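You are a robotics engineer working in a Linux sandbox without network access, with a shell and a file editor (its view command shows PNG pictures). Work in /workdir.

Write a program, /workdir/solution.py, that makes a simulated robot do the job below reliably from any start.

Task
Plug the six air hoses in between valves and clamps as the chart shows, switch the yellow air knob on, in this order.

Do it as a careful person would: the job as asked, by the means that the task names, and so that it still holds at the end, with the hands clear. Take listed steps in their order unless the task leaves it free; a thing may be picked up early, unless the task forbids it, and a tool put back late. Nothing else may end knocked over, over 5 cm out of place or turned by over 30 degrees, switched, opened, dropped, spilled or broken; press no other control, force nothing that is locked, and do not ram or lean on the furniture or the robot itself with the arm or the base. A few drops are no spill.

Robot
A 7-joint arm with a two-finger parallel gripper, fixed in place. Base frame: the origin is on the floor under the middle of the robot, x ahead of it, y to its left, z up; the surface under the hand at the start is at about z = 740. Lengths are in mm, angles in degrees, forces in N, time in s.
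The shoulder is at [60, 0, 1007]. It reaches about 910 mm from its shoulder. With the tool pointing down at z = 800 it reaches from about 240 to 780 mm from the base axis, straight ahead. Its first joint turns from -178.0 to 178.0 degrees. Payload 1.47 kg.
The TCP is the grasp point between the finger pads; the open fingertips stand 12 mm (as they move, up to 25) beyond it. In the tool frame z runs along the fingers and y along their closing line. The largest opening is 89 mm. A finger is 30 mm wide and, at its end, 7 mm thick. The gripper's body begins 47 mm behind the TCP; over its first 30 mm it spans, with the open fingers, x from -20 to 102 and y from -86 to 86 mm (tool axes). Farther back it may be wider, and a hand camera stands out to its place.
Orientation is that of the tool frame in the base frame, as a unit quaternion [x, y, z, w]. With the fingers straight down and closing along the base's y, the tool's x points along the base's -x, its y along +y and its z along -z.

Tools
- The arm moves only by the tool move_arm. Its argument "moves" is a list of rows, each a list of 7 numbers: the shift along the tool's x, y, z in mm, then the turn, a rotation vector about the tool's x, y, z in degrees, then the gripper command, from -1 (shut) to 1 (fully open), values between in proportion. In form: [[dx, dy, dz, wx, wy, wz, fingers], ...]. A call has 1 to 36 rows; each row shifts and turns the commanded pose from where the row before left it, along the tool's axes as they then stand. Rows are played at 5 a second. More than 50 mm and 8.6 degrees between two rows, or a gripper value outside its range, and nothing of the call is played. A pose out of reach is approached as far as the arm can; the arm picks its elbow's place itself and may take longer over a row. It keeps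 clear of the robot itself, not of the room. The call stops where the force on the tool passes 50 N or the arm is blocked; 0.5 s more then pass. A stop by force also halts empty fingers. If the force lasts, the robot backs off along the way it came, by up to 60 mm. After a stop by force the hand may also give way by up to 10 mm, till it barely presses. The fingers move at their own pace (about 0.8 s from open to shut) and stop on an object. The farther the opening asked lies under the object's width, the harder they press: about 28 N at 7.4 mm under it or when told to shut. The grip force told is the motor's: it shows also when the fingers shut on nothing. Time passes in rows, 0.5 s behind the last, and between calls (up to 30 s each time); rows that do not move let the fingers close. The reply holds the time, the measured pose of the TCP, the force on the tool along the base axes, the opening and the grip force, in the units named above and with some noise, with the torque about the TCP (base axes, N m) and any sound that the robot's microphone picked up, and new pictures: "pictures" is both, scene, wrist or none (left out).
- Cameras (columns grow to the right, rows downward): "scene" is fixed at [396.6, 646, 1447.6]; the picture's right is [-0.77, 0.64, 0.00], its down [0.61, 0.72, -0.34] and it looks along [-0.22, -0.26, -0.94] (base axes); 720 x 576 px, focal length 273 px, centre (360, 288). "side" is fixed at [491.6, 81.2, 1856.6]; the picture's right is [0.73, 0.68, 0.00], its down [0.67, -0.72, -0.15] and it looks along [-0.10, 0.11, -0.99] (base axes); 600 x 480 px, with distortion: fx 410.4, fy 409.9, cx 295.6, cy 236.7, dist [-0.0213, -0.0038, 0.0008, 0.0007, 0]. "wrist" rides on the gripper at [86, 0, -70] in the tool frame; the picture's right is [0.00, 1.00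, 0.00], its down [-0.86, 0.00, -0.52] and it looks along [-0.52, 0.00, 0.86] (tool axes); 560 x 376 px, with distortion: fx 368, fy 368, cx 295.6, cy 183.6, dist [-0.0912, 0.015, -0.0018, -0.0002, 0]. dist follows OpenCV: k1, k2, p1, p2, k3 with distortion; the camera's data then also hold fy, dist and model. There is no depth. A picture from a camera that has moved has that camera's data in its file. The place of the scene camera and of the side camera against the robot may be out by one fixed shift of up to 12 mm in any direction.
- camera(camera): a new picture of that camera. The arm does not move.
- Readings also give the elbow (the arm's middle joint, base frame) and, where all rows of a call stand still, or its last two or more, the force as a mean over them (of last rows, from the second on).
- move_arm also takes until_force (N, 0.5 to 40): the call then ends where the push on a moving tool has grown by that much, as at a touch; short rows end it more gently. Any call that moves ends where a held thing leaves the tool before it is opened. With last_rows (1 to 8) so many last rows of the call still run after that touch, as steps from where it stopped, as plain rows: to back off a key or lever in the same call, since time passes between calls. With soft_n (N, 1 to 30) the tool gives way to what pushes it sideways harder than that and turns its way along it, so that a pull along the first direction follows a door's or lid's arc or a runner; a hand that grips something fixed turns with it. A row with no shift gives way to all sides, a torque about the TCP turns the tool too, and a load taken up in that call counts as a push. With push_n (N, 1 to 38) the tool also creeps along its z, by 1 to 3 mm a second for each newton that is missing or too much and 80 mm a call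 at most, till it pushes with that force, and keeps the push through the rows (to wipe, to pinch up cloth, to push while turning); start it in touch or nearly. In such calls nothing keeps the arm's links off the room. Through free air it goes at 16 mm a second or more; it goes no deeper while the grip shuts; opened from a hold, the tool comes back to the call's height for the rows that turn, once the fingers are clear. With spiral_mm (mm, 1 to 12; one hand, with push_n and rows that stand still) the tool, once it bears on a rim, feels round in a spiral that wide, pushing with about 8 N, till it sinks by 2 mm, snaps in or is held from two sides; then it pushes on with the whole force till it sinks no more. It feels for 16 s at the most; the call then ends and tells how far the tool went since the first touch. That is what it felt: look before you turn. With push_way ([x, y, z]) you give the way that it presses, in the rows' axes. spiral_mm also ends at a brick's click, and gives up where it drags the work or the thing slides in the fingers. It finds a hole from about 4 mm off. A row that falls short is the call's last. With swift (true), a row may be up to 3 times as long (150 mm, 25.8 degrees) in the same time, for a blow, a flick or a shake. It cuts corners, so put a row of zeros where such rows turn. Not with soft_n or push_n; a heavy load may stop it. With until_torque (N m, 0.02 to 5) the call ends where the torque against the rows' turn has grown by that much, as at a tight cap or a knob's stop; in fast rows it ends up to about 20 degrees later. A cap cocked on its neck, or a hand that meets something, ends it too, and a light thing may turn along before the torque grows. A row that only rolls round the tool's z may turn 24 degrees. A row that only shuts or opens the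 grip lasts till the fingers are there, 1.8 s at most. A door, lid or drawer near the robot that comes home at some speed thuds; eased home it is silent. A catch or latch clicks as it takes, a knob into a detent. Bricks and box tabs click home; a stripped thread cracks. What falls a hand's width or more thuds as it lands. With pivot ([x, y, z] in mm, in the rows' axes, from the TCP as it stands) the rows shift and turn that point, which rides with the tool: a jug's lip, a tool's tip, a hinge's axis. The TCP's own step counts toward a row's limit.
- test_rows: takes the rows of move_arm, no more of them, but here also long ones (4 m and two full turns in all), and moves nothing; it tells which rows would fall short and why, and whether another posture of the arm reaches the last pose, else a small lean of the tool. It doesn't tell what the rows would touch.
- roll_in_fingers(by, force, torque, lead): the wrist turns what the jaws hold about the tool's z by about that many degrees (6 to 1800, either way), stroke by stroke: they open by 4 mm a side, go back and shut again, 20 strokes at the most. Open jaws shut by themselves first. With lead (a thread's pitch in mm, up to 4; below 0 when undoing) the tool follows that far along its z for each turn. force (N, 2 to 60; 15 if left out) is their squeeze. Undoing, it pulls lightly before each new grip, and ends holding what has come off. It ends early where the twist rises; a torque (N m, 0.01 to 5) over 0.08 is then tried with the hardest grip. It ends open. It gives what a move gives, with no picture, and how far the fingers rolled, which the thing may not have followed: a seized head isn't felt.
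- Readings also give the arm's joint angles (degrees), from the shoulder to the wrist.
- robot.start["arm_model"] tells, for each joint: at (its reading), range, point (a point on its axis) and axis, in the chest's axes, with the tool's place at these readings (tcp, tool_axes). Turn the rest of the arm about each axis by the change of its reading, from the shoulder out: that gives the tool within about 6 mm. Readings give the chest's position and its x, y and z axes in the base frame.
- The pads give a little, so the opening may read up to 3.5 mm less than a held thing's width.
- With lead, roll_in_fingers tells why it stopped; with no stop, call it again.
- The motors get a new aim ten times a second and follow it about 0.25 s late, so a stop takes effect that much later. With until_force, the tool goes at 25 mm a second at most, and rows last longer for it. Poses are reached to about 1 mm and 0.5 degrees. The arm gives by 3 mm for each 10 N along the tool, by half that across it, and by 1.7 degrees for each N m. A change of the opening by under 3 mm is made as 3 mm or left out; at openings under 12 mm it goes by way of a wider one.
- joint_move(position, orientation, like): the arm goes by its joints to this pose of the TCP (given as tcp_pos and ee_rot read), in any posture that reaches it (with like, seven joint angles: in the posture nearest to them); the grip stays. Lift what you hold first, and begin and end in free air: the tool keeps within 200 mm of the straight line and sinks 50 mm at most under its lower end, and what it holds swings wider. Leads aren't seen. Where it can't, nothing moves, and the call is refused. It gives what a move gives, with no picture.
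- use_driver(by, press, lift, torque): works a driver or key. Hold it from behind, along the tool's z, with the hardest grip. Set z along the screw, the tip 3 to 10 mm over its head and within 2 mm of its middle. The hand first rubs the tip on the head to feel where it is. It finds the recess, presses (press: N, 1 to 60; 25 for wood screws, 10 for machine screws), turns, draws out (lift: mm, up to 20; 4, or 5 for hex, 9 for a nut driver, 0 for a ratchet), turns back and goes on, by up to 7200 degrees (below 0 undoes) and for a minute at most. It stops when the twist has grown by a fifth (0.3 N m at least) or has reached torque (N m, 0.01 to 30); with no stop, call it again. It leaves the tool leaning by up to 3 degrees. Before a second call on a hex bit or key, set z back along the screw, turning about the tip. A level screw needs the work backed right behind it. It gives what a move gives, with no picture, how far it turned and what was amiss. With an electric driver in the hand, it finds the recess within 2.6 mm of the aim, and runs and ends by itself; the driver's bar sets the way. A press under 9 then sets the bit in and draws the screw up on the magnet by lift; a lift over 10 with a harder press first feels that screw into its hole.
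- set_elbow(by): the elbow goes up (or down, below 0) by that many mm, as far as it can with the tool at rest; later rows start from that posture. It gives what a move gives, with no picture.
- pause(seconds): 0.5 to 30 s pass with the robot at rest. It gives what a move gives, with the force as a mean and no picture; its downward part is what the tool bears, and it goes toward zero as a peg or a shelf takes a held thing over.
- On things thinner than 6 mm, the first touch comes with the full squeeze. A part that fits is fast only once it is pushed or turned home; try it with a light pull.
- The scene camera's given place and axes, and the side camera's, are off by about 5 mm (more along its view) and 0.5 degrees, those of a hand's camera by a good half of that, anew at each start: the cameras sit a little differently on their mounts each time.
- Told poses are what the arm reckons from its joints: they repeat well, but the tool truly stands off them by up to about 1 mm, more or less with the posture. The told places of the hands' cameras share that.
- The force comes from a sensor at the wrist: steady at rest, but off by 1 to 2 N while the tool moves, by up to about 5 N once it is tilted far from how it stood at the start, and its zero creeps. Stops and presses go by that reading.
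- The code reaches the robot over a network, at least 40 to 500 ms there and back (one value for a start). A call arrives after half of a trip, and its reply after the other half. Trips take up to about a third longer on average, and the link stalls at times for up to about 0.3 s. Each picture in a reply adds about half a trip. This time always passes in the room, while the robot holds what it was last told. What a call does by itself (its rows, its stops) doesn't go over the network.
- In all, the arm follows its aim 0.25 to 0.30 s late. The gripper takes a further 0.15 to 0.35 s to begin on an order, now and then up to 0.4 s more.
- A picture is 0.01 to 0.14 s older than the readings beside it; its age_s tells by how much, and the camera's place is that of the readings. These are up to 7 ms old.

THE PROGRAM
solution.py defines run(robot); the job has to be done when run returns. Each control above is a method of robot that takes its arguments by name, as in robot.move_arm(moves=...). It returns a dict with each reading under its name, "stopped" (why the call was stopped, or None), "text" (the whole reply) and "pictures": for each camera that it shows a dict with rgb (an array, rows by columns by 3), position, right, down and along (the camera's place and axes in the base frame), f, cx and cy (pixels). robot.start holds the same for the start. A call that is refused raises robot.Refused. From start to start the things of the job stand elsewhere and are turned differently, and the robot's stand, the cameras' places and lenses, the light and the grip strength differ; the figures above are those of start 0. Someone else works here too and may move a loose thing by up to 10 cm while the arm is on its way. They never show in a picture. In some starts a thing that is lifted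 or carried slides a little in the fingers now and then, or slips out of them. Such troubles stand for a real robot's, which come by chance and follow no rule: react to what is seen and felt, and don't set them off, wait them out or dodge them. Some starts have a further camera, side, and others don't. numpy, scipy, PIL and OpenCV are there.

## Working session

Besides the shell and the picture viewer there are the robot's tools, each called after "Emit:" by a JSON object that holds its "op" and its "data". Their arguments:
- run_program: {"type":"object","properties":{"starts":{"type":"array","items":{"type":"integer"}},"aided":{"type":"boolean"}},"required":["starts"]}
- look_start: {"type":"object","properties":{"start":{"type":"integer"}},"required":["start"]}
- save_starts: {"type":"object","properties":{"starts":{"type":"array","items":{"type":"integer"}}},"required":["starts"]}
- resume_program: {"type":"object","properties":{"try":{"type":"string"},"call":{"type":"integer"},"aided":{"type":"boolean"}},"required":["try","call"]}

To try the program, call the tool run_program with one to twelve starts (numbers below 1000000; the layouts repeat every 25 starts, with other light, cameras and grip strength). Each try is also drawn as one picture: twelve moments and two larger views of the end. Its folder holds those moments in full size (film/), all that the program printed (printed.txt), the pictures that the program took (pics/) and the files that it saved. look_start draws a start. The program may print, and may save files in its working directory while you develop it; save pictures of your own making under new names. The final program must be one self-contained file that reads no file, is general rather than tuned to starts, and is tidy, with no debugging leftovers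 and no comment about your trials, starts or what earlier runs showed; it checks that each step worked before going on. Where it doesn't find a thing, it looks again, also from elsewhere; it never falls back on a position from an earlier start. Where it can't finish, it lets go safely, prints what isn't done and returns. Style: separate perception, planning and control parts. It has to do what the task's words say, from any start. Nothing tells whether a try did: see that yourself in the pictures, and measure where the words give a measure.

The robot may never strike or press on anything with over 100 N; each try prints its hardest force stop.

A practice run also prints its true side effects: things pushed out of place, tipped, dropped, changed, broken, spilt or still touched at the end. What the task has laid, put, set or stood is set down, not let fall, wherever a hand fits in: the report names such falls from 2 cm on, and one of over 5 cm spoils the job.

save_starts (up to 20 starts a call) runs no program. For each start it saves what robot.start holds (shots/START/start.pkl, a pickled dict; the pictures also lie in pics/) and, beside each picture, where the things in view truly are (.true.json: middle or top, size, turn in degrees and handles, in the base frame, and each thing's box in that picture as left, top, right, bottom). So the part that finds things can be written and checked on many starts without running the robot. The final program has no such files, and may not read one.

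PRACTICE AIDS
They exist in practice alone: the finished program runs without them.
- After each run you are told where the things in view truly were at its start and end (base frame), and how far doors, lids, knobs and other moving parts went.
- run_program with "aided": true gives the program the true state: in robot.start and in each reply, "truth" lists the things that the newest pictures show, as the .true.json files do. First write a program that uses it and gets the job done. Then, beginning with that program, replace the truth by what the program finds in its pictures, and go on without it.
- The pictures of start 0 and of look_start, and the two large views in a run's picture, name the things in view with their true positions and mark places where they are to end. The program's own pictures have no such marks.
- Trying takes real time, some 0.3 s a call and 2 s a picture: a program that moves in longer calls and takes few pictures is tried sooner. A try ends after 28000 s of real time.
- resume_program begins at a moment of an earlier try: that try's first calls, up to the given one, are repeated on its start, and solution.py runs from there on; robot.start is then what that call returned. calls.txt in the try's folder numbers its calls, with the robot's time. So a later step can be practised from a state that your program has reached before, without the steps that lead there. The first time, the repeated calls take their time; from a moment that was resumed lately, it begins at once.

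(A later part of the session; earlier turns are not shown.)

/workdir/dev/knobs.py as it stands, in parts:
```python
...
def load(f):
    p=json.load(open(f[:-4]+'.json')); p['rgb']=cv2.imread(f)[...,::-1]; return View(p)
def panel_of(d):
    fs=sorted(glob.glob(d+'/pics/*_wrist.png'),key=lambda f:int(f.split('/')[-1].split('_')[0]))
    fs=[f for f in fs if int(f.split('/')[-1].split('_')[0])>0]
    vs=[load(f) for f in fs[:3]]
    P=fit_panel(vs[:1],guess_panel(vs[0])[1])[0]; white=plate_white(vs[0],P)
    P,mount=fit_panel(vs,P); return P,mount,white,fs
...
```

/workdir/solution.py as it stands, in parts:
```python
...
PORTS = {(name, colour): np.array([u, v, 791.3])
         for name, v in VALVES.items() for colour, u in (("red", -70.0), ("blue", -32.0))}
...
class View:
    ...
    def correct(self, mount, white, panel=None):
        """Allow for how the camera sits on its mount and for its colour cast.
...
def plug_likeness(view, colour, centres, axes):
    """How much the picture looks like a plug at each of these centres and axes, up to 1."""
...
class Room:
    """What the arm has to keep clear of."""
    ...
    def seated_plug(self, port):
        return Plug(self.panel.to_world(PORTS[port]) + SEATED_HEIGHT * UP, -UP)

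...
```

View /workdir/tmp/knob.png

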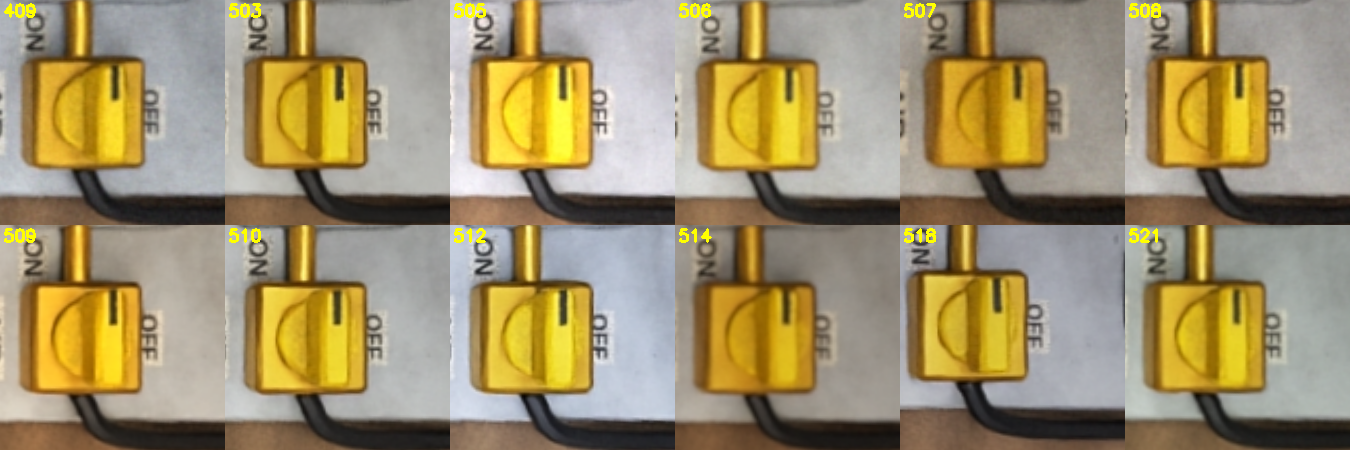

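View /workdir/tmp/end0.png

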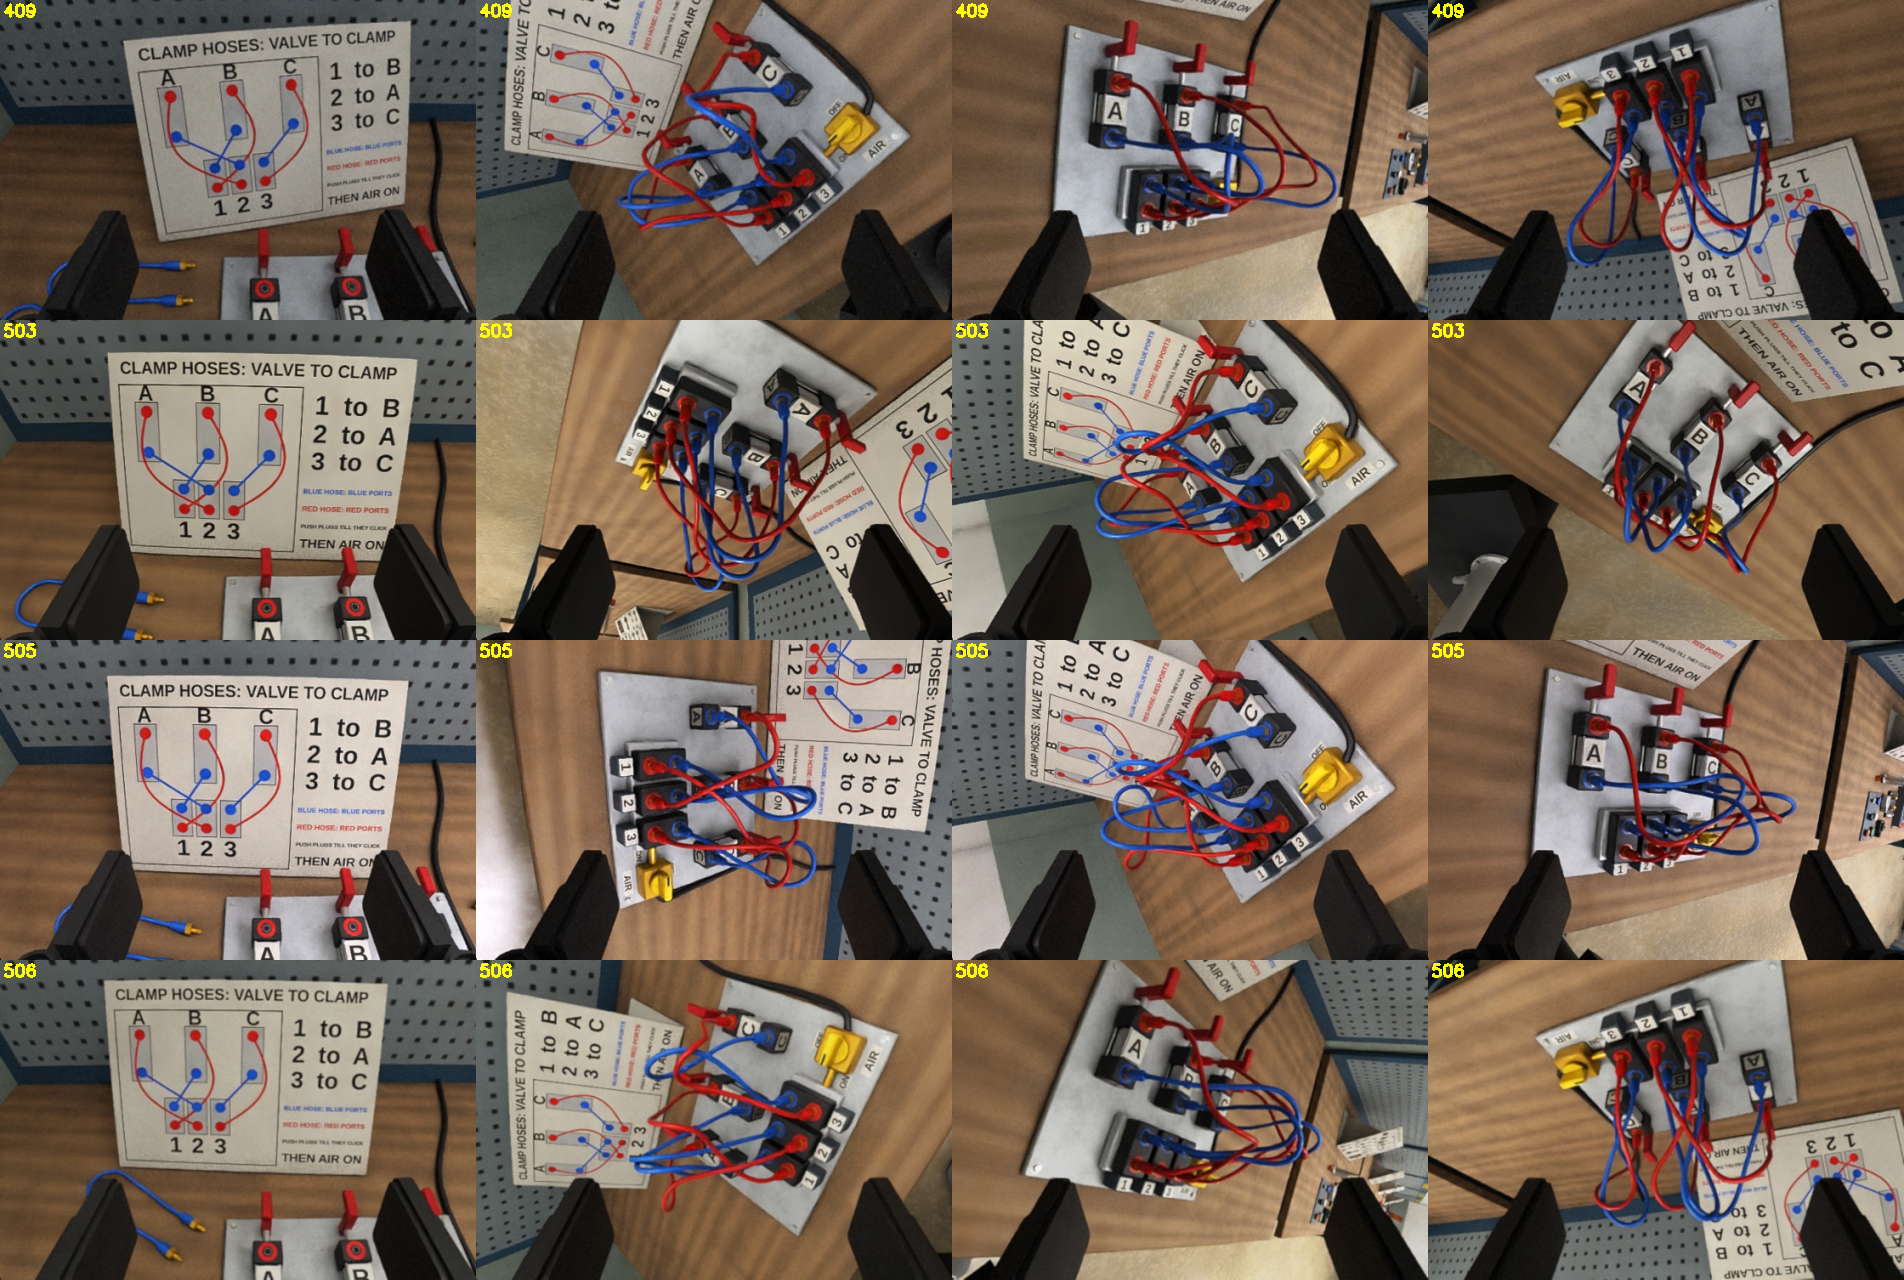

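View /workdir/tmp/end1.png

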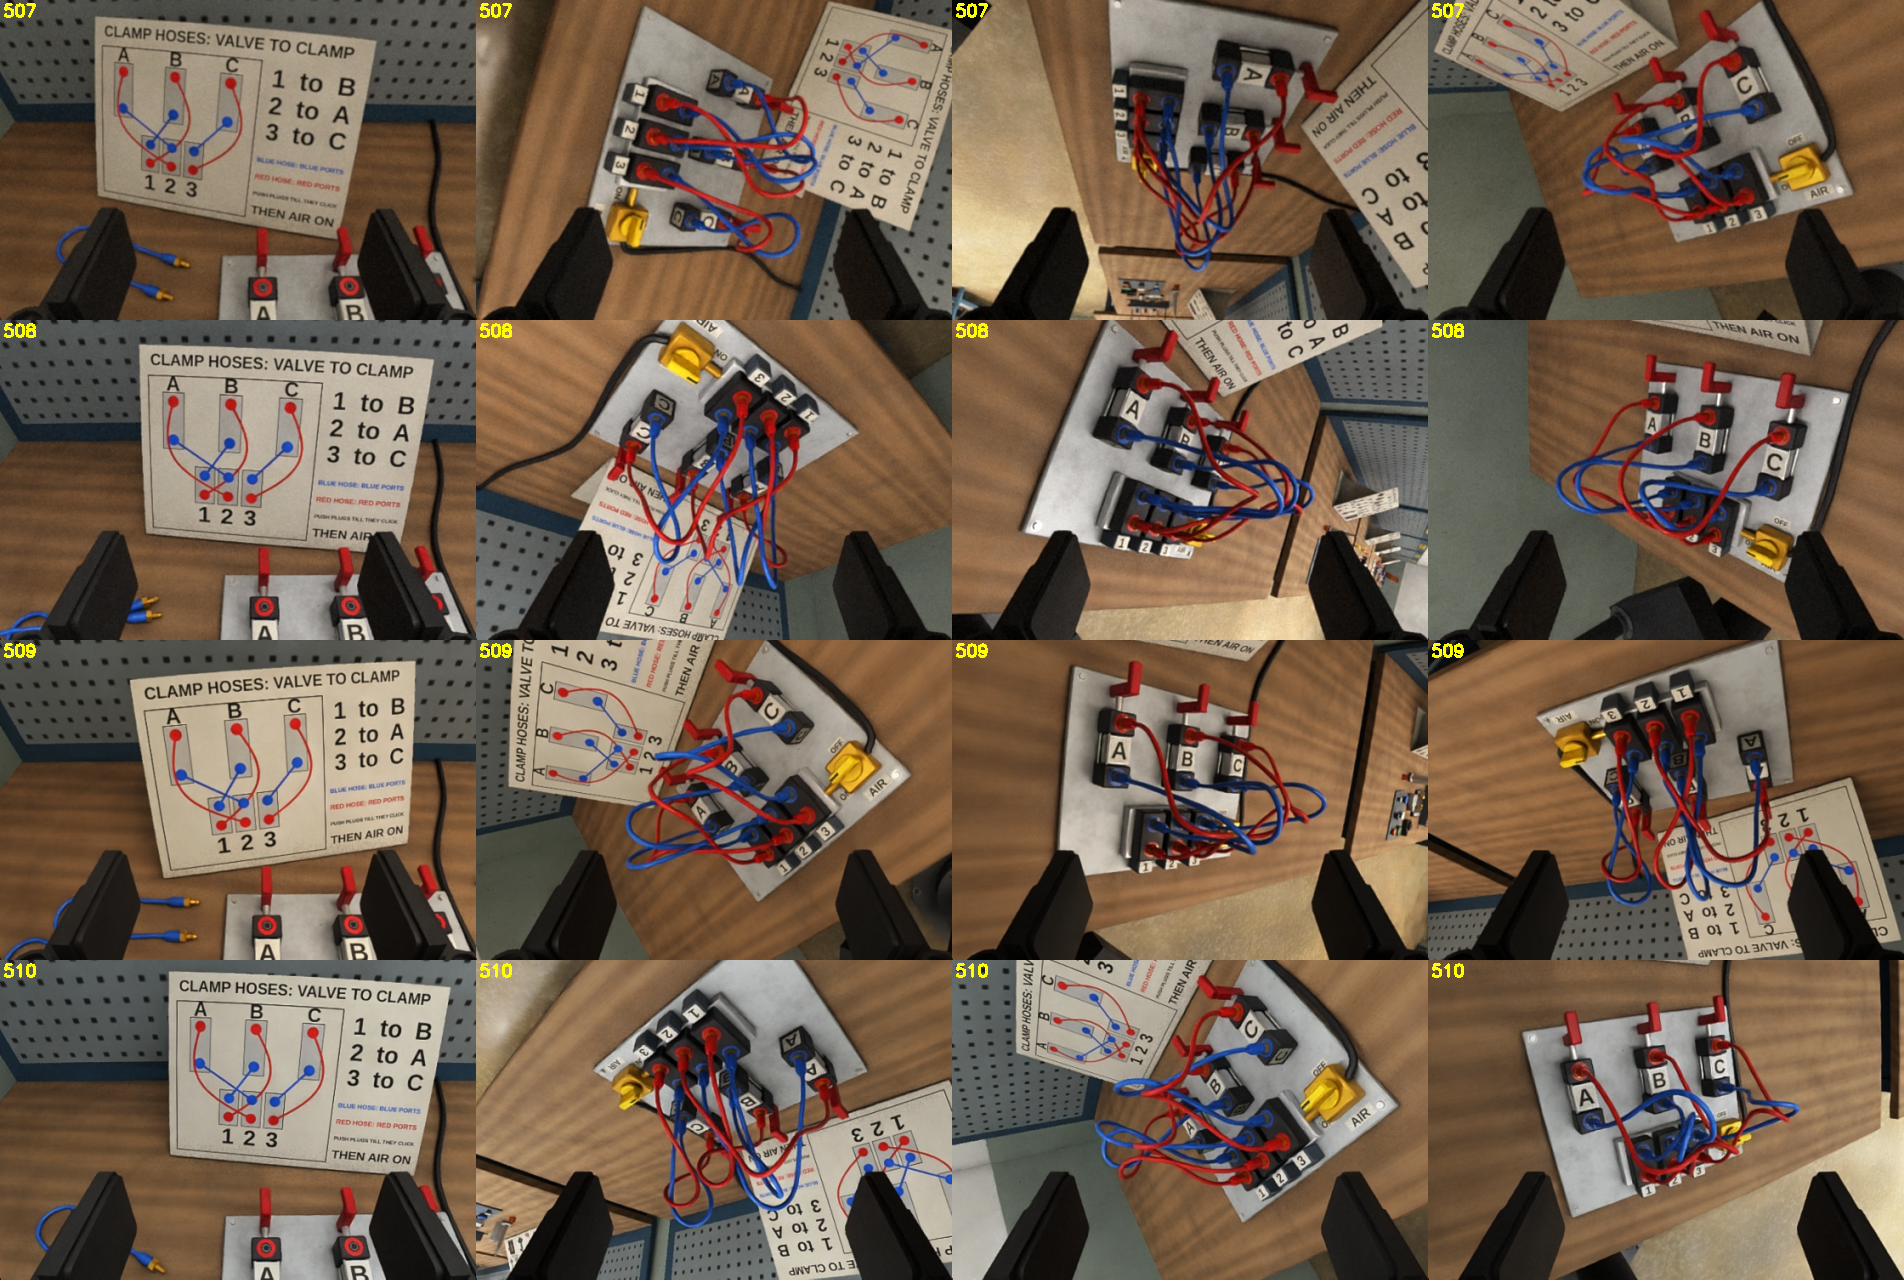

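View /workdir/tmp/end2.png

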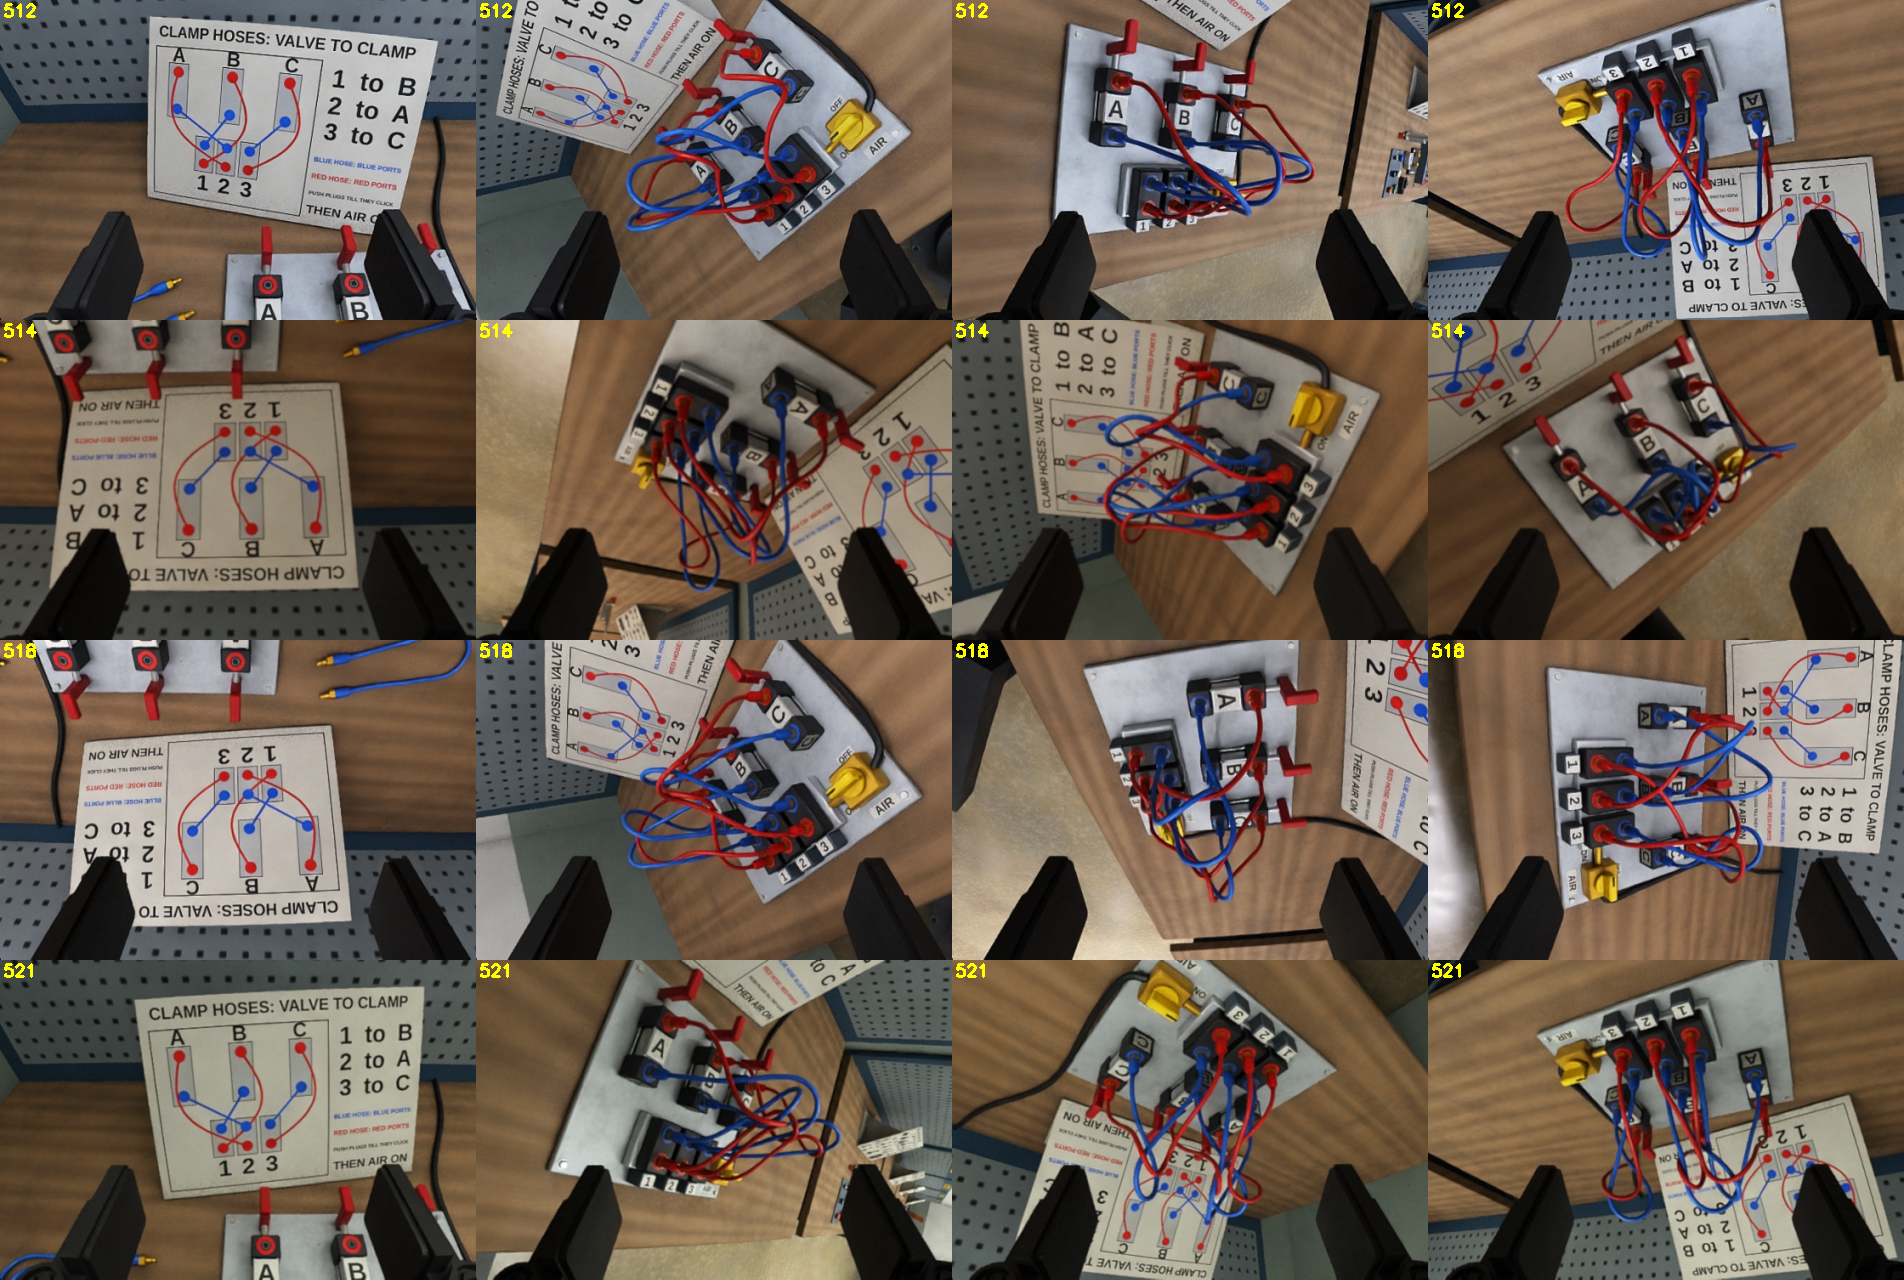

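```bash
cd /workdir; sed -n 1,75p solution.py; grep -n "open(\|pickle\|print(\|truth\|TODO\|import " solution.py; cd dev; python3 - <<'E'
from knobs import *
# independent look at the last hose's plugs: fitted height of all twelve plugs in the last pictures
for d in sorted(glob.glob('/workdir/runs/051_*')):
    P,mount,white,fs=panel_of(d); room=Room(P); vs=[]
    for f in fs[-3:]:
        v=load(f); v.correct(mount,white,P); vs.append(v)
    out=[]
    for port in PORTS:
        home=room.seated_plug(port)
        score=max(plug_likeness(v,port[1],home.centre,home.axis) for v in vs)
        out.append('%s%s %.2f'%(port[0],port[1][0],score))
    print(d.split('start')[1],*out)
E
```

```text
"""Plug six air hoses in between valves and clamps as the chart shows, then turn the air on.

Lengths are in mm, angles in degrees, forces in N. The file has five parts: the known shapes of
robot and panel, perception, planning, control, and the job itself.
"""
import copy
import itertools
from collections import Counter
from dataclasses import dataclass
from functools import cached_property, lru_cache

import cv2
import numpy as np
from scipy.optimize import least_squares
from scipy.sparse.csgraph import dijkstra
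from scipy.spatial.transform import Rotation

# =================================================================================================
# Shapes and kinematics
# =================================================================================================

UP = np.array([0.0, 0.0, 1.0])
BENCH_Z = 740.0

# The panel's frame: u runs from the valves to the clamps, v to the left, z is the base frame's.
VALVES = {"1": 48.0, "2": 0.0, "3": -48.0}
CLAMPS = {"A": 112.0, "B": 0.0, "C": -112.0}
PORTS = {(name, colour): np.array([u, v, 791.3])
         for name, v in VALVES.items() for colour, u in (("red", -70.0), ("blue", -32.0))}
PORTS.update({(name, colour): np.array([u, v, 790.0])
              for name, v in CLAMPS.items() for colour, u in (("red", 103.0), ("blue", 33.0))})
KNOB = np.array([-62.0, -130.0, 806.0])
KNOB_WIDTH = 12.0
KNOB_PARTS = [(-79, -45, -147, -113, 700, 784), (-80, -44, -136, -124, 700, 806)]
OFF, ON = 0.0, 90.0

# Solid parts as (u from, u to, v from, v to, z from, z to).
PANEL_PARTS = [(-118, 172, -170, 170, 700, 750), (-90, -12, -76, 76, 700, 764),
               (-86, -38, -154, -106, 700, 777), (-68, -56, -106, -76, 700, 768),
               (-70, 260, -188, -170, 700, 751)]
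for _v in VALVES.values():
    PANEL_PARTS += [(-89, -13, _v - 20, _v + 20, 700, 791), (-113, -89, _v - 12, _v + 12, 700, 783)]
for _v in CLAMPS.values():
    PANEL_PARTS += [(18, 118, _v - 18, _v + 18, 700, 790), (118, 140, _v - 6, _v + 6, 700, 777),
                    (136, 153, _v - 7, _v + 7, 700, 819), (136, 178, _v - 7, _v + 7, 804, 819)]
CLAMP_ROW = (18, 153, -130, 130, 700, 790)
PLATE_MIDDLE = (-114, 168, -166, 166, 749, 750)
BENCH_FRONT = -212.0
CHART_FOOT = 185.0

# Parts of the panel that share a colour with the plugs.
PAINTED = {colour: [(u - 15, u + 15, v - 15, v + 15, z - 1, z + 1)
                    for (_, tint), (u, v, z) in PORTS.items() if tint == colour]
           for colour in ("red", "blue")}
PAINTED["red"] += [(132, 182, v - 11, v + 11, 762, 823) for v in CLAMPS.values()]
PAINTED["brass"] = [(-90, -34, -158, -102, 748, 810), (-71, -53, -106, -74, 752, 772)]

# A plug from hose to tip: (station from, station to, radius, whether it is brass).
PLUG_PARTS = [(-40.0, -23.0, 3.0, False), (-23.0, -18.5, 5.3, False), (-18.5, 1.0, 7.0, False),
              (1.0, 9.0, 7.5, True), (9.0, 21.0, 3.3, True), (21.0, 23.0, 2.2, True)]
PLUG_TIP = 23.0
PLUG_WIDTH = 14.4
SEATED_HEIGHT = 8.0
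LYING_Z = BENCH_Z + 8.0
HOSE_RADIUS = 3.0
HOSE_LENGTH = 378.0
# How far a resting hose turns in each of 30 steps from a plug to the top of its bend.
HOSE_BENDS = np.interp(np.arange(30), [12, 19, 23, 29], [0.0, 1.2, 11.0, 11.5])

FULL_GAP = 88.7
LENS_PLACE = np.array([86.0, 0.0, -70.0])
LENS_AXES = np.array([[0.0, 1.0, 0.0], [-0.856, 0.0, -0.517], [-0.517, 0.0, 0.856]])

SHOULDER = np.array([60.0, 0.0, 1007.0])
MAST = np.array([-99.0, 174.0])
6:import copy
7:import itertools
8:from collections import Counter
9:from dataclasses import dataclass
10:from functools import cached_property, lru_cache
12:import cv2
13:import numpy as np
14:from scipy.optimize import least_squares
15:from scipy.sparse.csgraph import dijkstra
16:from scipy.spatial.transform import Rotation
2504:            print(f"Setback at {name}: {setback}")
2598:        print("Done: six hoses are plugged in and the air is on.")
2602:        print(f"Gave up, as {setback}. Not done: {', '.join(undone) or 'the last check'}.")
409 1r 0.51 1b 0.54 2r 0.51 2b 0.52 3r 0.51 3b 0.53 Ar 0.49 Ab 0.59 Br 0.50 Bb 0.58 Cr 0.51 Cb 0.51
503 1r 0.51 1b 0.55 2r 0.51 2b 0.51 3r 0.51 3b 0.53 Ar 0.51 Ab 0.61 Br 0.50 Bb 0.58 Cr 0.51 Cb 0.55
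505 1r 0.51 1b 0.54 2r 0.51 2b 0.51 3r 0.51 3b 0.55 Ar 0.47 Ab 0.58 Br 0.49 Bb 0.57 Cr 0.51 Cb 0.62
506 1r 0.51 1b 0.54 2r 0.51 2b 0.58 3r 0.52 3b 0.57 Ar 0.45 Ab 0.57 Br 0.50 Bb 0.58 Cr 0.48 Cb 0.58
507 1r 0.51 1b 0.50 2r 0.50 2b 0.43 3r 0.51 3b 0.55 Ar 0.51 Ab 0.58 Br 0.51 Bb 0.57 Cr 0.50 Cb 0.53
508 1r 0.51 1b 0.55 2r 0.51 2b 0.57 3r 0.51 3b 0.58 Ar 0.51 Ab 0.54 Br 0.51 Bb 0.58 Cr 0.51 Cb 0.57
509 1r 0.51 1b 0.56 2r 0.51 2b 0.54 3r 0.51 3b 0.58 Ar 0.50 Ab 0.60 Br 0.51 Bb 0.54 Cr 0.50 Cb 0.55
510 1r 0.51 1b 0.59 2r 0.50 2b 0.53 3r 0.51 3b 0.57 Ar 0.51 Ab 0.64 Br 0.51 Bb 0.59 Cr 0.51 Cb 0.63
512 1r 0.51 1b 0.59 2r 0.51 2b 0.56 3r 0.51 3b 0.58 Ar 0.51 Ab 0.71 Br 0.52 Bb 0.55 Cr 0.51 Cb 0.47
514 1r 0.48 1b 0.54 2r 0.51 2b 0.56 3r 0.51 3b 0.58 Ar 0.48 Ab 0.58 Br 0.48 Bb 0.55 Cr 0.43 Cb 0.58
518 1r 0.51 1b 0.58 2r 0.52 2b 0.47 3r 0.50 3b 0.48 Ar 0.51 Ab 0.51 Br 0.51 Bb 0.45 Cr 0.51 Cb 0.56
521 1r 0.51 1b 0.56 2r 0.51 2b 0.59 3r 0.51 3b 0.58 Ar 0.51 Ab 0.61 Br 0.45 Bb 0.58 Cr 0.48 Cb 0.59
```

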